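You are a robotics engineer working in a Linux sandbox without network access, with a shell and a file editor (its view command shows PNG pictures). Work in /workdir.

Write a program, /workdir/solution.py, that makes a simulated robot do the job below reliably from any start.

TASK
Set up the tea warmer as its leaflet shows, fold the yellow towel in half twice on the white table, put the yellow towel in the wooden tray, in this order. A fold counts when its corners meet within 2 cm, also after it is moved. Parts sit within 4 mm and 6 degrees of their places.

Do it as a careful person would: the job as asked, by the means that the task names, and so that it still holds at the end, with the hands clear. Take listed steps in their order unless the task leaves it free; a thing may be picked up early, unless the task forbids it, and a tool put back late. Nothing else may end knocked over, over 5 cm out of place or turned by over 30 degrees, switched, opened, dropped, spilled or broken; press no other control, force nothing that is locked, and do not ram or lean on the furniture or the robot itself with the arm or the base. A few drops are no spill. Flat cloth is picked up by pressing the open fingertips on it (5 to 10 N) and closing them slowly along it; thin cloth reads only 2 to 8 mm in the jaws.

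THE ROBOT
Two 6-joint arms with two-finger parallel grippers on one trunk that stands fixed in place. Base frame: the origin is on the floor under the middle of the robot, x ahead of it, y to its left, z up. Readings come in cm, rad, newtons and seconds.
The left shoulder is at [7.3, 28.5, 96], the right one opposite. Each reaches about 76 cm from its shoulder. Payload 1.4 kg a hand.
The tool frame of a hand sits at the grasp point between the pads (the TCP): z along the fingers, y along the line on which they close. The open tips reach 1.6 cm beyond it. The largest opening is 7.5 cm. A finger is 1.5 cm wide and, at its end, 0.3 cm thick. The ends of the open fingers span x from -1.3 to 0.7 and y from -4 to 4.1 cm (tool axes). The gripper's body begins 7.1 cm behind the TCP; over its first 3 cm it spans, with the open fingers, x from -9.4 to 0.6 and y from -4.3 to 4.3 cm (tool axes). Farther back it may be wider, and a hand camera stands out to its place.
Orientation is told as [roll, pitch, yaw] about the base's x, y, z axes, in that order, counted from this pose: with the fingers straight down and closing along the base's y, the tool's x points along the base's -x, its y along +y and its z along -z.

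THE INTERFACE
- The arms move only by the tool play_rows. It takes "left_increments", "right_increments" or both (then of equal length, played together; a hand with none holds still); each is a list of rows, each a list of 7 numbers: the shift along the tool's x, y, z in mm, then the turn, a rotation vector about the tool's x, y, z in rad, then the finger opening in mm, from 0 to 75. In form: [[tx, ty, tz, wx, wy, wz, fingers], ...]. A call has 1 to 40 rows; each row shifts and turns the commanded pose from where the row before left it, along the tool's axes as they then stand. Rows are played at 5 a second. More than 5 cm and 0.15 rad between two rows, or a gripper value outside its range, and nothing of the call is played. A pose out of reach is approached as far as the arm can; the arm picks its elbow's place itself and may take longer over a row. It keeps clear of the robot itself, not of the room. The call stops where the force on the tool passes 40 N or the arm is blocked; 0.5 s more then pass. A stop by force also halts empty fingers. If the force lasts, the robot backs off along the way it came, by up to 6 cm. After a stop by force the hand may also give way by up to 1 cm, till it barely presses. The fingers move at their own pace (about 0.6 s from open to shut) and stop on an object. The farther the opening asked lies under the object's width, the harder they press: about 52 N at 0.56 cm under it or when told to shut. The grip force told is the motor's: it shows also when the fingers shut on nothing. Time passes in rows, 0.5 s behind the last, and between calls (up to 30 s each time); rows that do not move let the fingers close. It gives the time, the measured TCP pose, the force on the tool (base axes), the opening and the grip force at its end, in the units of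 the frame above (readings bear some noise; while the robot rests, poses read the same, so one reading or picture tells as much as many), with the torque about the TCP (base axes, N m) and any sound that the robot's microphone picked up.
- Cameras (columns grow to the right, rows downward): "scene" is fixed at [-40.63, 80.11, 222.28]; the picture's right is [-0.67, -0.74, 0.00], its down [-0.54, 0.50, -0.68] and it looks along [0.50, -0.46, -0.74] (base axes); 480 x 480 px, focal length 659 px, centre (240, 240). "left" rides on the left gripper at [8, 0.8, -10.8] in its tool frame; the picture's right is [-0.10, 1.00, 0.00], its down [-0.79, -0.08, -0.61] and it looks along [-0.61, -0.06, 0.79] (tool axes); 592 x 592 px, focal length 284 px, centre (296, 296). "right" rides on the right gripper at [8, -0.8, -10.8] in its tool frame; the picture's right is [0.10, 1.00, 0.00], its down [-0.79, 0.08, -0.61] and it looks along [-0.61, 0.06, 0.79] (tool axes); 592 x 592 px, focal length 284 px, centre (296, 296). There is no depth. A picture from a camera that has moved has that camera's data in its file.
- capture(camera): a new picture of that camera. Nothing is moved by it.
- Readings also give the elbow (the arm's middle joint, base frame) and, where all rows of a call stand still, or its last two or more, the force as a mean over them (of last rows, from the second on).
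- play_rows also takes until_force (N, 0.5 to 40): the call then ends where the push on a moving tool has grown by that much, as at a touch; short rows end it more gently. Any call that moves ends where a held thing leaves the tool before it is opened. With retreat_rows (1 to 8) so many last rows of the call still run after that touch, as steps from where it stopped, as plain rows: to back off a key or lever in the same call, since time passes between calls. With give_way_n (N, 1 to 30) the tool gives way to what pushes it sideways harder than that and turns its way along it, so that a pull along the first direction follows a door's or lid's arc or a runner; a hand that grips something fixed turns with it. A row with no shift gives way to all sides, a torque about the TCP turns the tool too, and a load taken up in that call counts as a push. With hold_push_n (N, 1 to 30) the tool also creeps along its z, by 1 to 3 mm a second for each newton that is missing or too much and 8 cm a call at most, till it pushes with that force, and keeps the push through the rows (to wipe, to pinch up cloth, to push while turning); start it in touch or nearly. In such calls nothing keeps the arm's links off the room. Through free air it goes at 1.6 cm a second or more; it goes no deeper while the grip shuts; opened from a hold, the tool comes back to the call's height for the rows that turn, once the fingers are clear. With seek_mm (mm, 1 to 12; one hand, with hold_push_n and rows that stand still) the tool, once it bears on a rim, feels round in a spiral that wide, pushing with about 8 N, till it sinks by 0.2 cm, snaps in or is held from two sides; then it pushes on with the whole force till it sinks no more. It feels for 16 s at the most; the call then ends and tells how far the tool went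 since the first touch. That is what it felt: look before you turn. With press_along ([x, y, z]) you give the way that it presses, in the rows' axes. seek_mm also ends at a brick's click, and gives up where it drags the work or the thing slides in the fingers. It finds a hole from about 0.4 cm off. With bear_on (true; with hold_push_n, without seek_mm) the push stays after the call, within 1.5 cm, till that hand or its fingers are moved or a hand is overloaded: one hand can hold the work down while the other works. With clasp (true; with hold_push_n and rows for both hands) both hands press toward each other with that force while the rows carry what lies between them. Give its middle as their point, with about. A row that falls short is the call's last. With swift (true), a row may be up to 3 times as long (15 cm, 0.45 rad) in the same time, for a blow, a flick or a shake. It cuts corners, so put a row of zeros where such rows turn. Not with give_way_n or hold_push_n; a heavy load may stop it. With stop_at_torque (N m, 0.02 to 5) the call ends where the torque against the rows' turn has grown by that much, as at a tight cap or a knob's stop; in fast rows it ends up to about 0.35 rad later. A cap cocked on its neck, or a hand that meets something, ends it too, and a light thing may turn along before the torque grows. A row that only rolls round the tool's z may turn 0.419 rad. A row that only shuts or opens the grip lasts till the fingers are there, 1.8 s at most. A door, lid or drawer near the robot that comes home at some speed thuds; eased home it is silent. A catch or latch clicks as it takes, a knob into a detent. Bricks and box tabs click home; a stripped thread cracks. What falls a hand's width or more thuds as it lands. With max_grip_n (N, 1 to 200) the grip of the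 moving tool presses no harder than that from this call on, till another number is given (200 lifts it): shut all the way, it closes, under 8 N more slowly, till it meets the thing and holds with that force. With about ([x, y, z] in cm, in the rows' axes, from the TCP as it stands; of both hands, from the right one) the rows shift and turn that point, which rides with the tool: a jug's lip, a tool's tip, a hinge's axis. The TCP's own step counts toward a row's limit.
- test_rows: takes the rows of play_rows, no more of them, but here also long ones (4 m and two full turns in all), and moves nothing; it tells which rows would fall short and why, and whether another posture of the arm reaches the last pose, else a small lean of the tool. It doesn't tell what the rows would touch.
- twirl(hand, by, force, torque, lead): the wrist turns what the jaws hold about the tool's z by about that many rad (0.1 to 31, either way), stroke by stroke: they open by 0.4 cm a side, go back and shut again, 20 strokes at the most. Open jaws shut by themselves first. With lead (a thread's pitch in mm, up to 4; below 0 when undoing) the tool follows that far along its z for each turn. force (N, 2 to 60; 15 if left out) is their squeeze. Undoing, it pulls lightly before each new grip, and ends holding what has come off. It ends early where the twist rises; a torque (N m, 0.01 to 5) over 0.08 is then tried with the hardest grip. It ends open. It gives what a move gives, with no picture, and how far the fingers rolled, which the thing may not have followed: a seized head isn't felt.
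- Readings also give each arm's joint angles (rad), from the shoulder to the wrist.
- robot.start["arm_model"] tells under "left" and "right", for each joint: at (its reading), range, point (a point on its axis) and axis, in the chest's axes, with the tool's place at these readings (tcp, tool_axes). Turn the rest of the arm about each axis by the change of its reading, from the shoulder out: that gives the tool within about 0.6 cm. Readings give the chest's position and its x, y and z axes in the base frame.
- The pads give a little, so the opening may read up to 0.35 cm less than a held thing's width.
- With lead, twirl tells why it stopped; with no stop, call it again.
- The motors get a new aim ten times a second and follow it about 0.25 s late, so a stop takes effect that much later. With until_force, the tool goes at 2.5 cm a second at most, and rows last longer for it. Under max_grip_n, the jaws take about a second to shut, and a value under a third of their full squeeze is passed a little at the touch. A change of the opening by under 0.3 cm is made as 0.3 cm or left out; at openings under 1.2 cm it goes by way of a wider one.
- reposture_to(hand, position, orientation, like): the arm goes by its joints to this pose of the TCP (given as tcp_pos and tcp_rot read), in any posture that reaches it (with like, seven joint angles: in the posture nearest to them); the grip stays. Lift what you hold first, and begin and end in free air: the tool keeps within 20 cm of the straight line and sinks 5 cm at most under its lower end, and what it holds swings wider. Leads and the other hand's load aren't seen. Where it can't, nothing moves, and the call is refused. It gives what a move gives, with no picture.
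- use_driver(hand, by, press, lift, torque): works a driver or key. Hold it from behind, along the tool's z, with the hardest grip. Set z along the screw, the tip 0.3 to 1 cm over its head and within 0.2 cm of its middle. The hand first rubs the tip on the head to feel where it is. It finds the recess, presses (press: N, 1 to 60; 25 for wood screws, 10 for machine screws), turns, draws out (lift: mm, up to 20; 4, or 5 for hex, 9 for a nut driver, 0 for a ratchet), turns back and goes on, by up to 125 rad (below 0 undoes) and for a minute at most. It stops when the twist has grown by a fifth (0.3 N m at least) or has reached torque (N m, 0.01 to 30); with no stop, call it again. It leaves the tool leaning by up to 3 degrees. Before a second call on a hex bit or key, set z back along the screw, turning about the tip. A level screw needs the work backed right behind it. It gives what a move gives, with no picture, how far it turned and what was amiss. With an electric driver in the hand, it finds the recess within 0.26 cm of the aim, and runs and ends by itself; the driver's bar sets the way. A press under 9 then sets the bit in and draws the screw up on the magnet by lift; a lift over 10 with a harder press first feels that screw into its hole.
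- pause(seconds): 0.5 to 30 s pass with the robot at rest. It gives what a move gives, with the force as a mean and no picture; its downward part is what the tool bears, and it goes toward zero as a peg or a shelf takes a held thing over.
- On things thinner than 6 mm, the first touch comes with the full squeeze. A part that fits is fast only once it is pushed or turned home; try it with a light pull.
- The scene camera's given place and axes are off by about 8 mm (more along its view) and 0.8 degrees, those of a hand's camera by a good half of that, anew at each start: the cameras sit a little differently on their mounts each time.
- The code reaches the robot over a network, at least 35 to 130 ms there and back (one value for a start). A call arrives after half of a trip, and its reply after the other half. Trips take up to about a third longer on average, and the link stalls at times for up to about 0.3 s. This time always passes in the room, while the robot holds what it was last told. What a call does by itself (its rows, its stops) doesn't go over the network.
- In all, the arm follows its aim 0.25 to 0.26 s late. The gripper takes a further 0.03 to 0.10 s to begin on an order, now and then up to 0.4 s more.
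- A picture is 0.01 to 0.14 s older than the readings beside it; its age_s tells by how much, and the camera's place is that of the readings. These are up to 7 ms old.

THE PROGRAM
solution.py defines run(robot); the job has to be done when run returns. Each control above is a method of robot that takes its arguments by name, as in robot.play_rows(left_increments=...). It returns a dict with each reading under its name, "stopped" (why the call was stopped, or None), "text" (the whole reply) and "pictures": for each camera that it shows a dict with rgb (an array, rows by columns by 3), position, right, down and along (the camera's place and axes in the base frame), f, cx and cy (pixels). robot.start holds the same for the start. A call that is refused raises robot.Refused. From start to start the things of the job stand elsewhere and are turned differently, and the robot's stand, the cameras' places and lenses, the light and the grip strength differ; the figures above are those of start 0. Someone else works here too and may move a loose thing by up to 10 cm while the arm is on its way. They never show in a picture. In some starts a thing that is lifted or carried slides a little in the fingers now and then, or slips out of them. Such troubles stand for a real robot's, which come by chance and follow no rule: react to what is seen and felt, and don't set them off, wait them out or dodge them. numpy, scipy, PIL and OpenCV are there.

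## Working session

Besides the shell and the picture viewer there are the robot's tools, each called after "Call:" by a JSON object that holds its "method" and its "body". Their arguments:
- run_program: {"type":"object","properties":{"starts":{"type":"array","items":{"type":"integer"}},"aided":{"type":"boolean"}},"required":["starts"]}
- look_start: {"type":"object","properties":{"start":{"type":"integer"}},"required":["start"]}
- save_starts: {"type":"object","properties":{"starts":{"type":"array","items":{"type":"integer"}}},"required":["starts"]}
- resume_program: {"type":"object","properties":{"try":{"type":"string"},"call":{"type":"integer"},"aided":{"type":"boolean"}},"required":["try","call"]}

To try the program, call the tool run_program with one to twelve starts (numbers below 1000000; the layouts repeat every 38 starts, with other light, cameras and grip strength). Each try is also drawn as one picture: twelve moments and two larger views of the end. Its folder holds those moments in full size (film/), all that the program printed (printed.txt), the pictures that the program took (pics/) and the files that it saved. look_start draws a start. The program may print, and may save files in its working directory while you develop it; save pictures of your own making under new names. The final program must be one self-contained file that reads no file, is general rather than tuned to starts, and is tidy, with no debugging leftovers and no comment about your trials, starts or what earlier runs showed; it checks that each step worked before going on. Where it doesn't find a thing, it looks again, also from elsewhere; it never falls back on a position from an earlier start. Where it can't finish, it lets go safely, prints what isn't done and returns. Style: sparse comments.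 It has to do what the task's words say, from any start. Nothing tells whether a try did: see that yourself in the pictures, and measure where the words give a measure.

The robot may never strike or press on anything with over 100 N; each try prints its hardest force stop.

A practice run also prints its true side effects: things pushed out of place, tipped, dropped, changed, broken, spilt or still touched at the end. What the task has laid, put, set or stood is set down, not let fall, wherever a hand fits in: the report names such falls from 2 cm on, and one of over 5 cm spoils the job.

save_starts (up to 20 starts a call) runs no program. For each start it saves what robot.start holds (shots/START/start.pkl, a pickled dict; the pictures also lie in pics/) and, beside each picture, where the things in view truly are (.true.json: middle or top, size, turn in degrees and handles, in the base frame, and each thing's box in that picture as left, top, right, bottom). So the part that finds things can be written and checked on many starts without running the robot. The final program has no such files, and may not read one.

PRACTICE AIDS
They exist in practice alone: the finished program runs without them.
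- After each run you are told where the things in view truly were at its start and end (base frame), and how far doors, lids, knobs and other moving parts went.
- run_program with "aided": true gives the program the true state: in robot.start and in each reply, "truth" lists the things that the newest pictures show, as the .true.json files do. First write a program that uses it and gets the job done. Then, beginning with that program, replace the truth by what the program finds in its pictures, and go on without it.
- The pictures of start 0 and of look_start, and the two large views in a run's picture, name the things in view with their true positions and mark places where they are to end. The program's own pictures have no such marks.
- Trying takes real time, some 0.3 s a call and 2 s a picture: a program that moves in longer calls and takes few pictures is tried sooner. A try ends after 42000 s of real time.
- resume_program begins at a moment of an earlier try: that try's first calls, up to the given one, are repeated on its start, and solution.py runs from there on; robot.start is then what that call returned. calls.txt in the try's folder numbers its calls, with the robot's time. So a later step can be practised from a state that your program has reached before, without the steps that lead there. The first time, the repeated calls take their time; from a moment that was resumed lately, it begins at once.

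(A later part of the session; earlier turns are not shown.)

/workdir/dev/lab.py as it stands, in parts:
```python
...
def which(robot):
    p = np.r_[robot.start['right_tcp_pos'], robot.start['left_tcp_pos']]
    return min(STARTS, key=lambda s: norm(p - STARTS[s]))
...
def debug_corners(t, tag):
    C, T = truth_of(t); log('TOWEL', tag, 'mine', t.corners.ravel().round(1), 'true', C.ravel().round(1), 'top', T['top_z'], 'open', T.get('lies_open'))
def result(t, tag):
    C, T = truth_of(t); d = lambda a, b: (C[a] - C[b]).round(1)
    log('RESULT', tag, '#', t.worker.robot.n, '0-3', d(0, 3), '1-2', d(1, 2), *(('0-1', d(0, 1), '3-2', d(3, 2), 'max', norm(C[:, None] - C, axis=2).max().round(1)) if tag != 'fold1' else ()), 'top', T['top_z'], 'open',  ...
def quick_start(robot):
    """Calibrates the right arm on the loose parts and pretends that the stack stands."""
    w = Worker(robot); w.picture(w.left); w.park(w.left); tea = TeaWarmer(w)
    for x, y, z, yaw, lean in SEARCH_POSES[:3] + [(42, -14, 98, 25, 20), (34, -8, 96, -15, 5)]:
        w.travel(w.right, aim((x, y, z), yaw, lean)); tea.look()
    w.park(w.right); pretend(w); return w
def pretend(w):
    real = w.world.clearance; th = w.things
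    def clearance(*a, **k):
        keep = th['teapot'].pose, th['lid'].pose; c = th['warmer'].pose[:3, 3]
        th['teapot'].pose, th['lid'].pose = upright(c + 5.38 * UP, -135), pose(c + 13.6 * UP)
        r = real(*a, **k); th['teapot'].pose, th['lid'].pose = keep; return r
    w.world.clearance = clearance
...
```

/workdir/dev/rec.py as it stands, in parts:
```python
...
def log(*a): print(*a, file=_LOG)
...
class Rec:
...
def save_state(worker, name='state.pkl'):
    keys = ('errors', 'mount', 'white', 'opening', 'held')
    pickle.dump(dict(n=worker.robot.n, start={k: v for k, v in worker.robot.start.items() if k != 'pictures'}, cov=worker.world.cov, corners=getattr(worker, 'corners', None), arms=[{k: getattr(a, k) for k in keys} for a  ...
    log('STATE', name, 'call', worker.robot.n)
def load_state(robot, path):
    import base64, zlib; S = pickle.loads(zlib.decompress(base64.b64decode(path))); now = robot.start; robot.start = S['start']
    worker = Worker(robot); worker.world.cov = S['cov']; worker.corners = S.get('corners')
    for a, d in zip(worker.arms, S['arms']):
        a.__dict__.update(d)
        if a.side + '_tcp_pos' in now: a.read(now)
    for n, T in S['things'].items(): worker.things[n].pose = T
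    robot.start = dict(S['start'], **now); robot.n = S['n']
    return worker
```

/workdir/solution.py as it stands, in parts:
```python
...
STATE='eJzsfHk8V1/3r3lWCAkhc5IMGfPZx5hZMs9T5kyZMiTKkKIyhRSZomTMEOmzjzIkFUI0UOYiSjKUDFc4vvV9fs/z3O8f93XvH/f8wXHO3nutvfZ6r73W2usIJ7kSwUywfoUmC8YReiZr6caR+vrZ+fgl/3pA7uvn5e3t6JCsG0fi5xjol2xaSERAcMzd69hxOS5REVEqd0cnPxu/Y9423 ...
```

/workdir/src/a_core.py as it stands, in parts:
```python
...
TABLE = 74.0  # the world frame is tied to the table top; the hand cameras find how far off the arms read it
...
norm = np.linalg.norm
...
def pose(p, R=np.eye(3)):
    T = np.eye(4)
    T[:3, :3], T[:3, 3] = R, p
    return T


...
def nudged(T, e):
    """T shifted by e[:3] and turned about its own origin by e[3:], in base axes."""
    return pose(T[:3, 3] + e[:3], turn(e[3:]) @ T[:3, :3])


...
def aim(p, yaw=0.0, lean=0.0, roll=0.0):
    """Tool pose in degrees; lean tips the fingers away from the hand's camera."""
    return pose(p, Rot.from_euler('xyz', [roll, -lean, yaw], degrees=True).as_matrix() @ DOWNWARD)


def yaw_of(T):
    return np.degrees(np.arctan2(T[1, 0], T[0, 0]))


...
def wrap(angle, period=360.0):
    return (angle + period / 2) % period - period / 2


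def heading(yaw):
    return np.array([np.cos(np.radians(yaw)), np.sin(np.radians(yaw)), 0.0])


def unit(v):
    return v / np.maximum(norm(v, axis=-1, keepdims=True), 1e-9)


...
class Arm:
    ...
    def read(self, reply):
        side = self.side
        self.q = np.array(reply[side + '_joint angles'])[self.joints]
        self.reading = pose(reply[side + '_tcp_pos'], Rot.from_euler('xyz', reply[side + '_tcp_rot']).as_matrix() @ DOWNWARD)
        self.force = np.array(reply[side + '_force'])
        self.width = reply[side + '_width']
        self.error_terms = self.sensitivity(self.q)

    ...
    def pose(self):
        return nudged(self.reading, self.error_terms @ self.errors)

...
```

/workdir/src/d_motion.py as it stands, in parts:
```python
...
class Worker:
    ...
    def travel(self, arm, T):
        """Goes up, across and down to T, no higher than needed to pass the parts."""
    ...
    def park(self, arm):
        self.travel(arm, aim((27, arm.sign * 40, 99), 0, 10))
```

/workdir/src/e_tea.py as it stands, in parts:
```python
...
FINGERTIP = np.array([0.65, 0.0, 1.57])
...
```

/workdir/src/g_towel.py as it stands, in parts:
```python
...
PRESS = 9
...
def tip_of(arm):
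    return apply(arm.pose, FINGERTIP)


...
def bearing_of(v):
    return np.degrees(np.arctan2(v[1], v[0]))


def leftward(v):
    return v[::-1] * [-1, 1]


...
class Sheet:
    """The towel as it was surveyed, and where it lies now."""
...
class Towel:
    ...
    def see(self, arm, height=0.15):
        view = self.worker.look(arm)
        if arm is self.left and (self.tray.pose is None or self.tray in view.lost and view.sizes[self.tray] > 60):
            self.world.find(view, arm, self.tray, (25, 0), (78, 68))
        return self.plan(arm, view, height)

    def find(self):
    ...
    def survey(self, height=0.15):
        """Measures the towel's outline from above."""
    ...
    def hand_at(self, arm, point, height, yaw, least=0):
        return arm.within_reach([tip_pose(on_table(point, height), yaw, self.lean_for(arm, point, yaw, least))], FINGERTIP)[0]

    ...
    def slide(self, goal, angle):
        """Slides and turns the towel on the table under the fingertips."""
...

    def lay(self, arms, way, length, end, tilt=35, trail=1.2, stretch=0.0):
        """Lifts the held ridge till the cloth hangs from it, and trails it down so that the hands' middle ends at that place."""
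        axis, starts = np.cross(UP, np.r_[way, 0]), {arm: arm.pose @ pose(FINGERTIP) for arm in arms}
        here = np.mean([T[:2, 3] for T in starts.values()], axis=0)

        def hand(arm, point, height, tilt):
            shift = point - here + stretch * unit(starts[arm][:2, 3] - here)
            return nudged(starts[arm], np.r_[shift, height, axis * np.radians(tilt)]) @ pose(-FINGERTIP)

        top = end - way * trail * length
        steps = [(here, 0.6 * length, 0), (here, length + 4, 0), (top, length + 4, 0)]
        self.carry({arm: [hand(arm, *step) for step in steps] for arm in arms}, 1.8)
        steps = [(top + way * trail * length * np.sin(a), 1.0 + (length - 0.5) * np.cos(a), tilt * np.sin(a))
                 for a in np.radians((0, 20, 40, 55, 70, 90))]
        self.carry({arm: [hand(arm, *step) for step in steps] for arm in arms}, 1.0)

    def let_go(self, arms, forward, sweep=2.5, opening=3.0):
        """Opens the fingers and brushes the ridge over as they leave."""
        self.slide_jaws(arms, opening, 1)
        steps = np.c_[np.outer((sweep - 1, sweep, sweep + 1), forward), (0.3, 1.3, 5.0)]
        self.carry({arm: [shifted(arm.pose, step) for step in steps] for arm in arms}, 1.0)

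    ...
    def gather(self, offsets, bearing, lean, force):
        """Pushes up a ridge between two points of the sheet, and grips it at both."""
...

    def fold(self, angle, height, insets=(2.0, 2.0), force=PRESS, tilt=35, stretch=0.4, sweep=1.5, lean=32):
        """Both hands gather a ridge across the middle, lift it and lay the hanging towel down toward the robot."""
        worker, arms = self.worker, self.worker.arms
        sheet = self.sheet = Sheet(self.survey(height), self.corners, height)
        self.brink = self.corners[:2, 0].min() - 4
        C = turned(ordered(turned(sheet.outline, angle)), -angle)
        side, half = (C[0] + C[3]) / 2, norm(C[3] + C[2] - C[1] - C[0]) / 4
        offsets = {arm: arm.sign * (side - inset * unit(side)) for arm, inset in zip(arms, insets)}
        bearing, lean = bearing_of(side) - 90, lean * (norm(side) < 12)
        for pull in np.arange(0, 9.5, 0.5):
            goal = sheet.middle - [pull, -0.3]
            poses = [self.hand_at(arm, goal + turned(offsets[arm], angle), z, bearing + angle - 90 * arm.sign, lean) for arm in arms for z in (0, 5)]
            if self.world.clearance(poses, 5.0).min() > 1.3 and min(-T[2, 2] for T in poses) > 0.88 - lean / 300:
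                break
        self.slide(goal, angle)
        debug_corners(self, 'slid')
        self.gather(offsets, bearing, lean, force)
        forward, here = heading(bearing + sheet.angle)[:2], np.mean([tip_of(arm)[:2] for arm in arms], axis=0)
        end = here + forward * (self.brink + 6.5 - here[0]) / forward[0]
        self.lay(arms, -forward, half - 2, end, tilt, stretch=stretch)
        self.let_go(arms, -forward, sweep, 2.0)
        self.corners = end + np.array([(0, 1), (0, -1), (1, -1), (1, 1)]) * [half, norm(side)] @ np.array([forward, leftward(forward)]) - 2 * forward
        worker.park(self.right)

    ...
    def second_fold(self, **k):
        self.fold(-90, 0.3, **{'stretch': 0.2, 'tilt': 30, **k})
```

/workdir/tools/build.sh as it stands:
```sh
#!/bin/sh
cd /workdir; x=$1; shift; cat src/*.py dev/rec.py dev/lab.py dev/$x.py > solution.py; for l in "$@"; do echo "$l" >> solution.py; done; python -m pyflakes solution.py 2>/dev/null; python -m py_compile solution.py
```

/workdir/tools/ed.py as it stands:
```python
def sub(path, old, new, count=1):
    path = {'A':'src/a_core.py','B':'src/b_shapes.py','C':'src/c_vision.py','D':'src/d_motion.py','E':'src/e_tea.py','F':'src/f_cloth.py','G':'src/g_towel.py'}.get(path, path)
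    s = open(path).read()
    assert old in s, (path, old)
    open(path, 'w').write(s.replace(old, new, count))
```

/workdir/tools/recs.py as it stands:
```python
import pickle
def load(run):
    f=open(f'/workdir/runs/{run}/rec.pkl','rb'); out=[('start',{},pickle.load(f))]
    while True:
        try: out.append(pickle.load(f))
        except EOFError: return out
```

View /workdir/view/m.png

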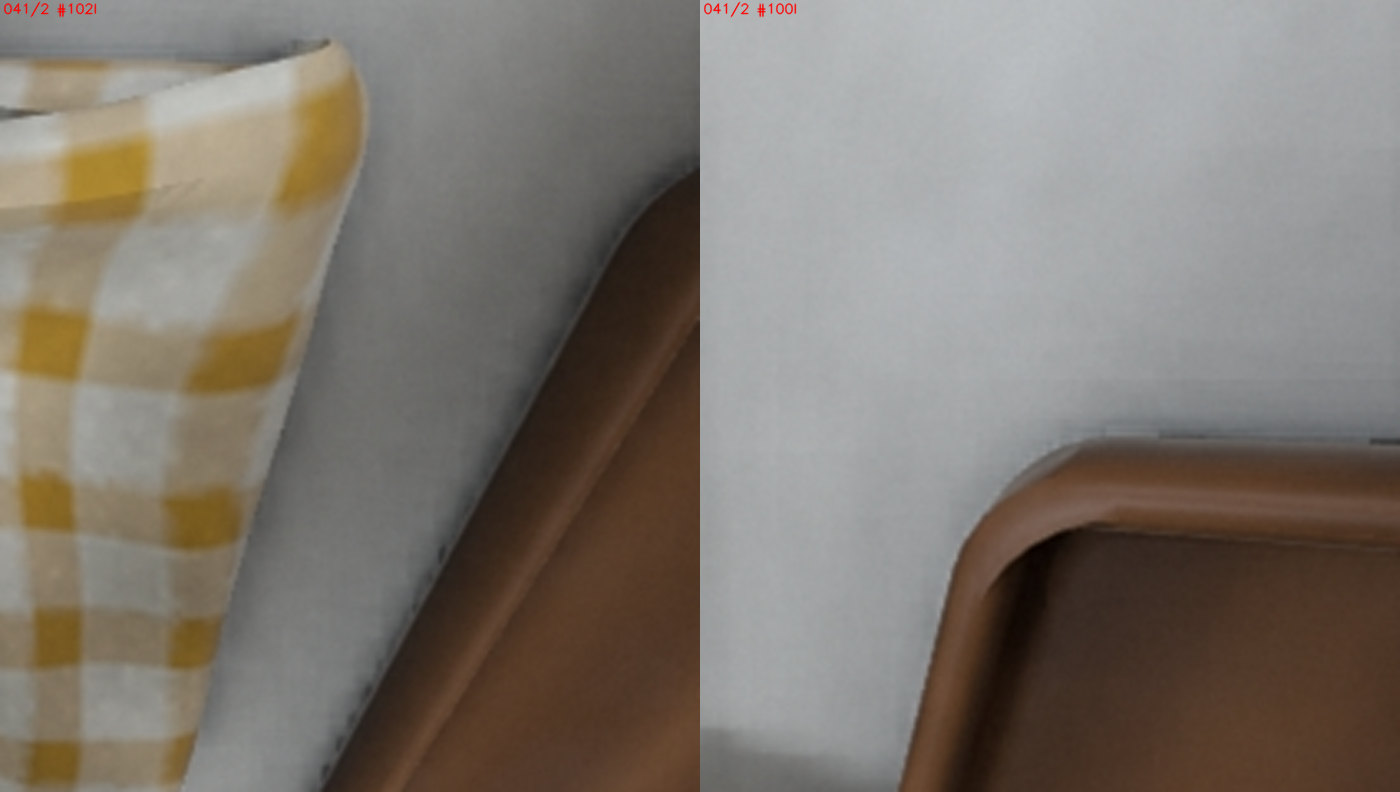

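```bash
cd /workdir && python - <<'EOF'
import sys; sys.path.insert(0,'tools')
from ed import sub
s=open('src/g_towel.py').read()
s=s[:s.index('    def fold(self')]+'''    def rim(self, x):
        """The point of the inner edge of the tray's right wall at that x, and the way into the tray."""
        inward = heading(wrap(yaw_of(self.tray.pose), 180) + 90)[:2]
        point = self.tray.pose[:2, 3] - 9.9 * inward
        return point - leftward(inward) * (x - point[0]) / inward[1], inward

    def first_fold(self, inset=2.0, force=PRESS, tilt=35, stretch=0.4, sweep=1.5, tab=2.6, near=6.5):
        """Both hands gather a ridge across the middle, lift it and lay the hanging towel down toward the robot."""
        worker, arms = self.worker, self.worker.arms
        sheet = self.sheet = Sheet(self.survey(), self.corners, 0.15)
        self.brink, C = self.corners[:2, 0].min() - 4, sheet.outline
        side, half = (C[0] + C[3]) / 2, norm(C[3] + C[2] - C[1] - C[0]) / 4
        offsets, bearing = {arm: arm.sign * (side - inset * unit(side)) for arm in arms}, bearing_of(side) - 90
        for pull in np.arange(0, 9.5, 0.5):
            goal = sheet.middle - [pull, 0]
            poses = [self.hand_at(arm, goal + offsets[arm], z, bearing - 90 * arm.sign) for arm in arms for z in (0, 5)]
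            if self.world.clearance(poses, 5.0).min() > 1.3 and min(-T[2, 2] for T in poses) > 0.88:
                break
        self.slide(goal, 0)
        debug_corners(self, 'slid')
        self.gather(offsets, bearing, 0, force)
        worker.keep = self.brink, half, norm(side); worker.corners = self.corners; save_state(worker, 'stateg.pkl')
        self.lay_first(half, norm(side), inset, tilt, stretch, sweep, tab, near)

    def lay_first(self, half, side, inset=2.0, tilt=35, stretch=0.4, sweep=1.5, tab=2.6, near=6.5):
        worker, arms = self.worker, self.worker.arms
        span = tip_of(self.left)[:2] - tip_of(self.right)[:2]
        left = unit(span)
        forward = -leftward(left)
        end = self.rim(self.brink + near + half / 2 - 2)[0] + left * (tab - side) - forward * (half / 2 - 2)
        self.lay(arms, -forward, half - 2, end, {self.left: 2.5, self.right: 0}, tilt, stretch=stretch)
        self.let_go(arms, -forward, sweep, 2.0)
        self.corners = end + np.array([(0, 1), (0, -1), (1, -1), (1, 1)]) * [half, side] @ np.array([forward, left]) - 2 * forward
        worker.park(self.right)
'''
open('src/g_towel.py','w').write(s)
sub('G','def lay(self, arms, way, length, end, tilt=35','def lay(self, arms, way, length, end, floors, tilt=35')
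sub('G','''        def hand(arm, point, height, tilt):
            shift = point - here + stretch * unit(starts[arm][:2, 3] - here)
            return nudged(starts[arm], np.r_[shift, height, axis * np.radians(tilt)]) @ pose(-FINGERTIP)

        top = end - way * trail * length
        steps = [(here, 0.6 * length, 0), (here, length + 4, 0), (top, length + 4, 0)]''','''        def hand(arm, point, height, share):
            shift = point - here + stretch * unit(starts[arm][:2, 3] - here)
            return nudged(starts[arm], np.r_[shift, height + floors[arm] * share, axis * np.radians(tilt * share)]) @ pose(-FINGERTIP)

        top = end - way * trail * length
        steps = [(here, 0.6 * length, 0), (here, length + 5, 0), (top, length + 5, 0)]''')
sub('G','(length - 0.5) * np.cos(a), tilt * np.sin(a))','(length - 0.5) * np.cos(a), np.sin(a))')
sub('dev/rec.py',"corners=getattr(worker, 'corners', None),","corners=getattr(worker, 'corners', None), keep=getattr(worker, 'keep', None),")
sub('dev/rec.py',"worker.corners = S.get('corners')","worker.corners = S.get('corners'); worker.keep = S.get('keep')")
EOF
cat > dev/x13.py <<'EOF'
VAR = {}
def side_view(t):
    w = t.worker; p, inward = t.rim(t.corners.mean(0)[0]); w.left.opening = 3.6
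    w.travel(w.left, aim(np.r_[p + inward * 7, TABLE + 8], -60, 25)); t.see(w.left, 2.7)
def run(robot):
    robot = Rec(robot)
    try:
        if 'STATE' in globals():
            w = load_state(robot, STATE); pretend(w); t = Towel(w); t.corners = w.corners; v = V
            if w.keep: t.brink = w.keep[0]
        else:
            v = VAR.get(which(robot), VAR.get('all', ({}, None))); w = quick_start(robot); t = Towel(w); t.find(); w.corners = t.corners; save_state(w)
        log('RESULT variant', v)
        if v[0] is not None:
            t.lay_first(*w.keep[1:], **v[0]) if getattr(w, 'keep', None) else t.first_fold(**v[0])
            t.survey(.4); result(t, 'fold1'); w.corners = t.corners; save_state(w, 'state1.pkl')
            if v[1] is None: side_view(t)
        if v[1] is not None:
            t.second_fold(**v[1]); t.survey(.8); result(t, 'fold2'); w.corners = t.corners; save_state(w, 'state2.pkl')
    except Exception:
        log(traceback.format_exc()); print(traceback.format_exc()[-100:])
EOF
tools/build.sh x13 "VAR={12:(dict(near=10),None)}"
```

```text
(no output)
```

Call:
{"method": "run_program", "body": {"starts": [2,12,18,34], "aided": true}}

```text
start 2: the program ran to its end; ended at 141 s after 79 calls; force stops 0; side effects: none; picture: runs/045_start2/film.png
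truly, at the start (base frame, cm): green tea warmer middle [54.0, -24.5, 76.5], turned -45.0 degrees; tealight middle [42.3, -26.7, 74.8], turned -85.0 degrees; cross grate middle [37.0, -39.5, 74.6], turned -41.0 degrees; green teapot middle [51.7, -51.4, 78.4], turned -172.0 degrees; ginger piece middle [34.2, -28.8, 74.8], turned -87.0 degrees; steel infuser middle [51.6, -36.6, 77.0], turned -94.0 degrees; blooming tea ball middle [39.9, -19.5, 76.0], turned -99.0 degrees; green teapot lid middle [35.8, -56.7, 75.9], turned -76.0 degrees; yellow towel middle [51.5, 2.9, 74.1], its own corners [[35.4, 21.2, 74.2], [36.6, -15.0, 74.3], [66.7, -14.9, 74.1], [65.5, 21.4, 74.1]], 100% lying open; white table top [56.5, -8.0, 74.0], turned -90.0 degrees; towel tray top [52.9, 33.0, 74.5], turned -1.0 degrees; little dish middle [39.9, -19.5, 74.6], turned -99.0 degrees; gingerbread roof middle [31.5, -80.5, 75.2], turned 0.0 degrees; lower tree half middle [45.5, -76.1, 78.7], turned -90.0 degrees; gingerbread fence middle [40.5, -80.5, 76.9], turned -90.0 degrees; wooden tray middle [52.9, 33.0, 75.2], turned -1.0 degrees
truly, at the end (base frame, cm): green tea warmer middle [54.0, -24.5, 76.5], turned -45.0 degrees; tealight middle [42.3, -26.7, 74.8], turned -85.0 degrees; cross grate middle [37.0, -39.5, 74.6], turned -41.0 degrees; green teapot middle [51.7, -51.4, 78.4], turned -172.0 degrees; ginger piece middle [34.2, -28.8, 74.8], turned -87.0 degrees; steel infuser middle [51.6, -36.6, 77.0], turned -94.0 degrees; blooming tea ball middle [39.9, -19.5, 76.0], turned -99.0 degrees; green teapot lid middle [35.8, -56.7, 75.9], turned -76.0 degrees; yellow towel middle [43.4, 8.2, 74.6], its own corners [[49.6, 25.7, 75.2], [51.3, -8.4, 74.1], [51.4, -9.4,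 74.2], [50.2, 24.9, 77.5]], 52% lying open; white table top [56.5, -8.0, 74.0], turned -90.0 degrees; towel tray top [52.9, 33.0, 74.5], turned -1.0 degrees; wooden tray middle [52.9, 33.0, 75.2], turned -1.0 degrees; little dish middle [39.9, -19.5, 74.6], turned -99.0 degrees

start 12: the program ran to its end; ended at 176 s after 90 calls; force stops 0; side effects: none; picture: runs/045_start12/film.png
truly, at the start (base frame, cm): green tea warmer middle [44.0, -24.5, 76.5], turned -45.0 degrees; tealight middle [32.3, -27.3, 74.8], turned -89.0 degrees; cross grate middle [28.0, -36.6, 74.6], turned -45.0 degrees; green teapot middle [41.5, -46.5, 78.4], turned 179.0 degrees; ginger piece middle [23.8, -34.6, 74.8], turned -93.0 degrees; steel infuser middle [43.0, -35.5, 77.0], turned -90.0 degrees; blooming tea ball middle [27.8, -19.6, 76.0], turned -93.0 degrees; green teapot lid middle [25.7, -55.0, 75.9], turned -112.0 degrees; yellow towel middle [41.5, 2.9, 74.1], its own corners [[25.4, 21.2, 74.2], [26.6, -15.0, 74.3], [56.7, -14.9, 74.1], [55.5, 21.4, 74.1]], 100% lying open; white table top [46.5, -8.0, 74.0], turned -90.0 degrees; towel tray top [44.8, 32.6, 74.5], turned 0.0 degrees; little dish middle [27.8, -19.6, 74.6], turned -93.0 degrees; teapot leaflet middle [63.9, -38.0, 85.4], turned -90.0 degrees; wooden tray middle [44.8, 32.6, 75.2], turned 0.0 degrees
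truly, at the end (base frame, cm): green tea warmer middle [44.0, -24.5, 76.5], turned -45.0 degrees; tealight middle [32.3, -27.3, 74.8], turned -89.0 degrees; cross grate middle [28.0, -36.6, 74.6], turned -45.0 degrees; green teapot middle [41.5, -46.5, 78.4], turned 179.0 degrees; ginger piece middle [23.8, -34.6, 74.8], turned -93.0 degrees; steel infuser middle [43.0, -35.5, 77.0], turned -90.0 degrees; blooming tea ball middle [27.8, -19.6, 76.0], turned -93.0 degrees; green teapot lid middle [25.7, -55.0, 75.9], turned -112.0 degrees; yellow towel middle [36.1, 7.2, 74.6], its own corners [[42.6, 25.1, 76.3], [43.9, -9.5, 74.1], [44.1, -10.4, 74.2], [42.9, 23.4, 78.2]], 52% lying open; white table top [46.5, -8.0, 74.0], turned -90.0 degrees; towel tray top [44.8, 32.6, 74.5], turned 0.0 degrees; wooden tray middle [44.8, 32.6, 75.2], turned 0.0 degrees; little dish middle [27.8, -19.6, 74.6], turned -93.0 degrees; teapot leaflet middle [63.9, -38.0, 85.4], turned -90.0 degrees; lower tree half middle [35.5, -76.1, 78.7], turned -90.0 degrees

start 18: the program ran to its end; ended at 220 s after 117 calls; force stops 0; side effects: none; picture: runs/045_start18/film.png
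truly, at the start (base frame, cm): green tea warmer middle [54.0, -29.5, 76.5], turned -45.0 degrees; tealight middle [38.1, -34.3, 74.8], turned -101.0 degrees; cross grate middle [38.2, -42.5, 74.6], turned -43.0 degrees; green teapot middle [53.9, -52.0, 78.4], turned 180.0 degrees; ginger piece middle [39.4, -62.1, 74.8], turned -1.0 degrees; steel infuser middle [52.6, -41.0, 77.0], turned -89.0 degrees; blooming tea ball middle [37.0, -25.7, 76.0], turned -99.0 degrees; green teapot lid middle [48.6, -63.3, 75.9], turned 177.0 degrees; yellow towel middle [51.5, -2.1, 74.1], its own corners [[35.4, 16.2, 74.2], [36.6, -20.0, 74.3], [66.7, -19.9, 74.1], [65.5, 16.4, 74.1]], 100% lying open; white table top [56.5, -13.0, 74.0], turned -90.0 degrees; towel tray top [53.9, 28.2, 74.5], turned 1.0 degrees; little dish middle [37.0, -25.7, 74.6], turned -99.0 degrees; gingerbread roof middle [31.5, -85.5, 75.2], turned 0.0 degrees; lower tree half middle [45.5, -81.1, 78.7], turned -90.0 degrees; wooden tray middle [53.9, 28.2, 75.2], turned 1.0 degrees; gingerbread fence middle [40.5, -85.5, 76.9], turned -90.0 degrees
truly, at the end (base frame, cm): green tea warmer middle [54.0, -29.5, 76.5], turned -45.0 degrees; tealight middle [38.1, -34.3, 74.8], turned -101.0 degrees; cross grate middle [38.2, -42.5, 74.6], turned -43.0 degrees; green teapot middle [53.9, -52.0, 78.4], turned 180.0 degrees; ginger piece middle [39.4, -62.1, 74.8], turned -1.0 degrees; steel infuser middle [52.6, -41.0, 77.0], turned -89.0 degrees; blooming tea ball middle [37.0, -25.7, 76.0], turned -99.0 degrees; green teapot lid middle [48.6, -63.3, 75.9], turned 177.0 degrees; yellow towel middle [41.2, 3.1, 74.5], its own corners [[51.1, 18.6, 77.5], [47.0, -14.9, 74.1], [47.4, -14.6,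 74.2], [47.5, 19.4, 78.2]], 51% lying open; white table top [56.5, -13.0, 74.0], turned -90.0 degrees; towel tray top [53.9, 28.2, 74.5], turned 1.0 degrees; wooden tray middle [53.9, 28.2, 75.2], turned 1.0 degrees; little dish middle [37.0, -25.7, 74.6], turned -99.0 degrees

start 34: the program ran to its end; ended at 168 s after 93 calls; force stops 0; side effects: none; picture: runs/045_start34/film.png
truly, at the start (base frame, cm): green tea warmer middle [59.0, -14.5, 76.5], turned -45.0 degrees; tealight middle [46.7, -18.7, 74.8], turned -90.0 degrees; cross grate middle [43.4, -26.0, 74.6], turned -40.0 degrees; green teapot middle [58.9, -37.0, 78.4], turned 180.0 degrees; ginger piece middle [47.7, -27.3, 74.8], turned -78.0 degrees; steel infuser middle [58.0, -25.5, 77.0], turned -90.0 degrees; blooming tea ball middle [45.4, -9.0, 76.0], turned -86.0 degrees; green teapot lid middle [42.7, -44.3, 75.9], turned 121.0 degrees; yellow towel middle [56.5, 12.9, 74.1], its own corners [[40.4, 31.2, 74.2], [41.6, -5.0, 74.3], [71.7, -4.9, 74.1], [70.5, 31.4, 74.1]], 100% lying open; white table top [61.5, 2.0, 74.0], turned -90.0 degrees; towel tray top [54.1, 43.7, 74.5], turned 1.0 degrees; gingerbread roof middle [36.5, -70.5, 75.2], turned 0.0 degrees; little dish middle [45.4, -9.0, 74.6], turned -86.0 degrees; lower tree half middle [50.5, -66.1, 78.7], turned -90.0 degrees; gingerbread fence middle [45.5, -70.5, 76.9], turned -90.0 degrees; pointed tree half middle [50.5, -74.9, 79.0], turned -90.0 degrees
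truly, at the end (base frame, cm): green tea warmer middle [59.0, -14.5, 76.5], turned -45.0 degrees; tealight middle [46.7, -18.7, 74.8], turned -90.0 degrees; cross grate middle [43.4, -26.0, 74.6], turned -40.0 degrees; green teapot middle [58.9, -37.0, 78.4], turned 180.0 degrees; ginger piece middle [47.7, -27.3, 74.8], turned -78.0 degrees; steel infuser middle [58.0, -25.5, 77.0], turned -90.0 degrees; blooming tea ball middle [45.4, -9.0, 76.0], turned -86.0 degrees; green teapot lid middle [42.7, -44.3, 75.9], turned 121.0 degrees; yellow towel middle [47.8, 18.4, 74.6], its own corners [[54.6, 36.1, 76.0], [55.4, 1.6, 74.1], [55.8, 0.8, 74.2], [54.5, 34.5, 78.3]], 51% lying open; white table top [61.5, 2.0, 74.0], turned -90.0 degrees; towel tray top [54.1, 43.7, 74.5], turned 1.0 degrees; wooden tray middle [54.1, 43.7, 75.2], turned 1.0 degrees; gingerbread roof middle [36.5, -70.5, 75.2], turned 0.0 degrees; lower tree half middle [50.5, -66.1, 78.7], turned -90.0 degrees; gingerbread fence middle [45.5, -70.5, 76.9], turned -90.0 degrees; little dish middle [45.4, -9.0, 74.6], turned -86.0 degrees
```

```bash
cd /workdir; for s in 2 12 18 34; do echo "## $s"; grep "RESULT\|Error\|hang\|press\|STATE" runs/045_start$s/dev.txt | grep -v "^  #\|located\|variant" | cut -c1-170; done; python tools/pm.py 4 400 0,0,592,420 045_start2:-2 045_start12:-2 045_start18:-2 045_start34:-2 045_start2:-1 045_start12:-1 045_start18:-1 045_start34:-1
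```

```text
## 2
STATE state.pkl call 25
   press left 32 [-0.   0.  -0.2] slope [-0.2] 2.9
RESULT match [-0.05  0.1 ] 0.0 0.98
   press left 43 [ 0.  0. -0.] slope [ 0.3 -0.1] 8.8
RESULT match [-0.25  0.15] 0.5 0.97
   press right 50 [-0.   0.  -0.1] slope [0.1] 7.3
RESULT fed [1.3 1.2] [1.25 1.2 ] true [ 1.2  1.3 -1.2 -1.2  0.2  0.  -0.3  0.1]
RESULT held [0.22, 0.19]
STATE stateg.pkl call 60
   hang 63 [55.6  7.7 18.5] [0.22, 0.19]  [ -2.5  19.5   5.   -1.7 -16.3   4.7   0.1 -17.5   4.9  -1.4  18.6   5.5]
   hang 66 [40.5  7.5  2.7] [0.22, 0.19]  [  9.2  17.8   0.9  11.  -15.9   0.1  11.2 -16.8   0.2   9.7  17.2   3.6]
   hang 70 [37.8  7.5  7.4] [2.02, 2.0]  [ 11.8  18.2   1.2  13.5 -15.9   0.1  13.6 -16.9   0.2  12.4  17.4   3.5]
RESULT fold1 # 77 0-3 [-0.6  0.8 -2.3] 1-2 [-0.1  1.  -0.1] top 77.5 open 0.52
STATE state1.pkl call 77
## 12
STATE state.pkl call 25
   press left 33 [ 0.1 -0.2 -0.1] slope [-0.1] 3.6
RESULT match [-0.1  0.2] 0.0 0.99
   press left 43 [-0.1  0.1  0. ] slope [-0.2] 9.4
RESULT match [0.4 0.1] 0.5 0.98
   press right 51 [ 0.3  0.1 -0.1] slope [-0.2] 9.8
RESULT fed [1.25 1.25] [1.25 0.15] true [ 1.1  0.9 -0.3 -1.1  0.3  0.2  0.   0.4]
RESULT match [ 0.35 -0.1 ] -0.5 0.96
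   press right 63 [ 0.   0.  -0.2] slope [-0.   0.4] 9.3
RESULT fed [1.45 1.25] [1.2  1.05] true [ 0.7  1.1 -1.2 -0.9  0.  -0.2 -0.2  0. ]
RESULT held [0.21, 0.19]
STATE stateg.pkl call 71
   hang 74 [47.6  8.  18.7] [0.21, 0.19]  [ -2.1  18.3   5.3  -1.6 -17.6   5.2   0.2 -18.7   5.1  -0.4  17.4   5.6]
   hang 77 [32.3  7.8  2.8] [0.21, 0.19]  [ 10.8  16.8   0.7  11.4 -16.9   0.1  11.6 -17.7   0.2  11.   16.6   3.4]
   hang 81 [29.5  7.6  7.5] [1.99, 1.99]  [ 13.1  17.5   2.3  14.4 -17.1   0.1  14.6 -18.    0.2  13.4  15.8   4.2]
RESULT fold1 # 88 0-3 [-0.3  1.7 -1.9] 1-2 [-0.2  0.9 -0.1] top 78.2 open 0.52
STATE state1.pkl call 88
## 18
STATE state.pkl call 25
   press left 31 [ 0.  -0.1  0.7] slope [-0.] 4.8
RESULT match [-0.1 -0.1] 0.0 0.98
   press left 43 [0.1 0.  0.4] slope [ 0.4 -0.1] 9.0
RESULT match [0.2  0.15] -0.5 0.98
   press right 51 [-0.  -0.1  0.5] slope [ 0.3 -0.2] 10.4
RESULT fed [1.2  0.85] [ 1.25 -1.05] true [ 1.3  0.9  0.9 -0.7  0.2  0.2  0.4  0.7]
RESULT match [0.15 0.1 ] 0.0 0.98
   press right 64 [-0.  -0.   0.5] slope [-0.2  0.8  1.4] 10.5
RESULT fed [1.65 0.8 ] [1.4 1.2] true [ 0.6  1.2 -1.2 -1.3 -0.2 -0.3 -0.1 -0.1]
RESULT match [0.4  0.05] 0.5 0.77
   press left 77 [ 0.1 -0.1  0.3] slope [ 0.8  0.3 -0. ] 10.6
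RESULT fed [1.2  0.39] [1.45 0.85] true [ 1.1  0.8 -0.3 -0.3  0.2  0.  -0.2 -0.1]
RESULT match [0.   0.05] 0.0 0.84
   press left 88 [0.1 0.  0.3] slope [0.3] 7.8
RESULT fed [1.2 0.8] [1.45 0.9 ] true [ 1.4  0.6 -0.5 -0.5  0.4  0.2 -0.1  0. ]
RESULT held [0.2, 0.2]
STATE stateg.pkl call 98
   hang 101 [52.4  1.8 19.2] [0.2, 0.2]  [  1.3  18.1   3.   -1.7 -17.    5.9   1.3 -17.5   5.4   2.7  18.5   6.7]
   hang 104 [37.   2.7  3.3] [0.2, 0.2]  [ 14.3  15.8   3.6  10.  -17.6   0.1  10.7 -17.2   0.2  10.9  16.7   4.3]
   hang 108 [34.3  2.7  8.1] [1.99, 1.99]  [ 16.8  15.9   3.5  12.7 -17.6   0.1  13.1 -17.3   0.2  13.2  16.7   4.2]
RESULT fold1 # 115 0-3 [ 3.6 -0.8 -0.7] 1-2 [-0.4 -0.3 -0.1] top 78.2 open 0.51
STATE state1.pkl call 115
## 34
STATE state.pkl call 25
   press left 32 [ 0.1  0.1 -0. ] slope [0.] 4.1
RESULT match [-0.1 -0.1] 0.0 0.98
   press left 42 [0.1 0.1 0.3] slope [-0.1] 8.6
RESULT match [0.   0.05] 0.5 0.98
   press right 51 [ 0.1 -0.1  0. ] slope [-0.2 -0.4 -0.1] 8.9
RESULT fed [1.26 1.34] [1.3  0.45] true [ 1.1  1.3 -0.5 -1.2  0.2  0.2  0.1  0.5]
RESULT match [0.6  0.15] 0.0 0.75
   press right 63 [-0.  -0.1 -0. ] slope [-0.2  0.2] 7.8
RESULT fed [1.6  1.44] [1.1  1.15] true [ 0.8  1.  -1.3 -0.5  0.1 -0.1 -0.3 -0.2]
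RESULT held [0.22, 0.2]
STATE stateg.pkl call 74
   hang 77 [59.1 19.2 18.9] [0.22, 0.2]  [ -0.   17.9   5.3   0.2 -16.8   5.    3.2 -18.6   5.6   1.2  16.8   5.6]
   hang 80 [44.  19.4  3.1] [0.22, 0.2]  [ 11.   16.6   1.7  11.5 -17.6   0.1  11.8 -18.4   0.2  10.8  15.5   4. ]
   hang 84 [41.4 19.1  7.7] [2.0, 2.0]  [ 13.2  17.    2.   14.  -17.5   0.1  14.4 -18.3   0.2  13.1  15.4   4.3]
RESULT fold1 # 91 0-3 [ 0.1  1.6 -2.3] 1-2 [-0.4  0.8 -0.1] top 78.3 open 0.51
STATE state1.pkl call 91
```

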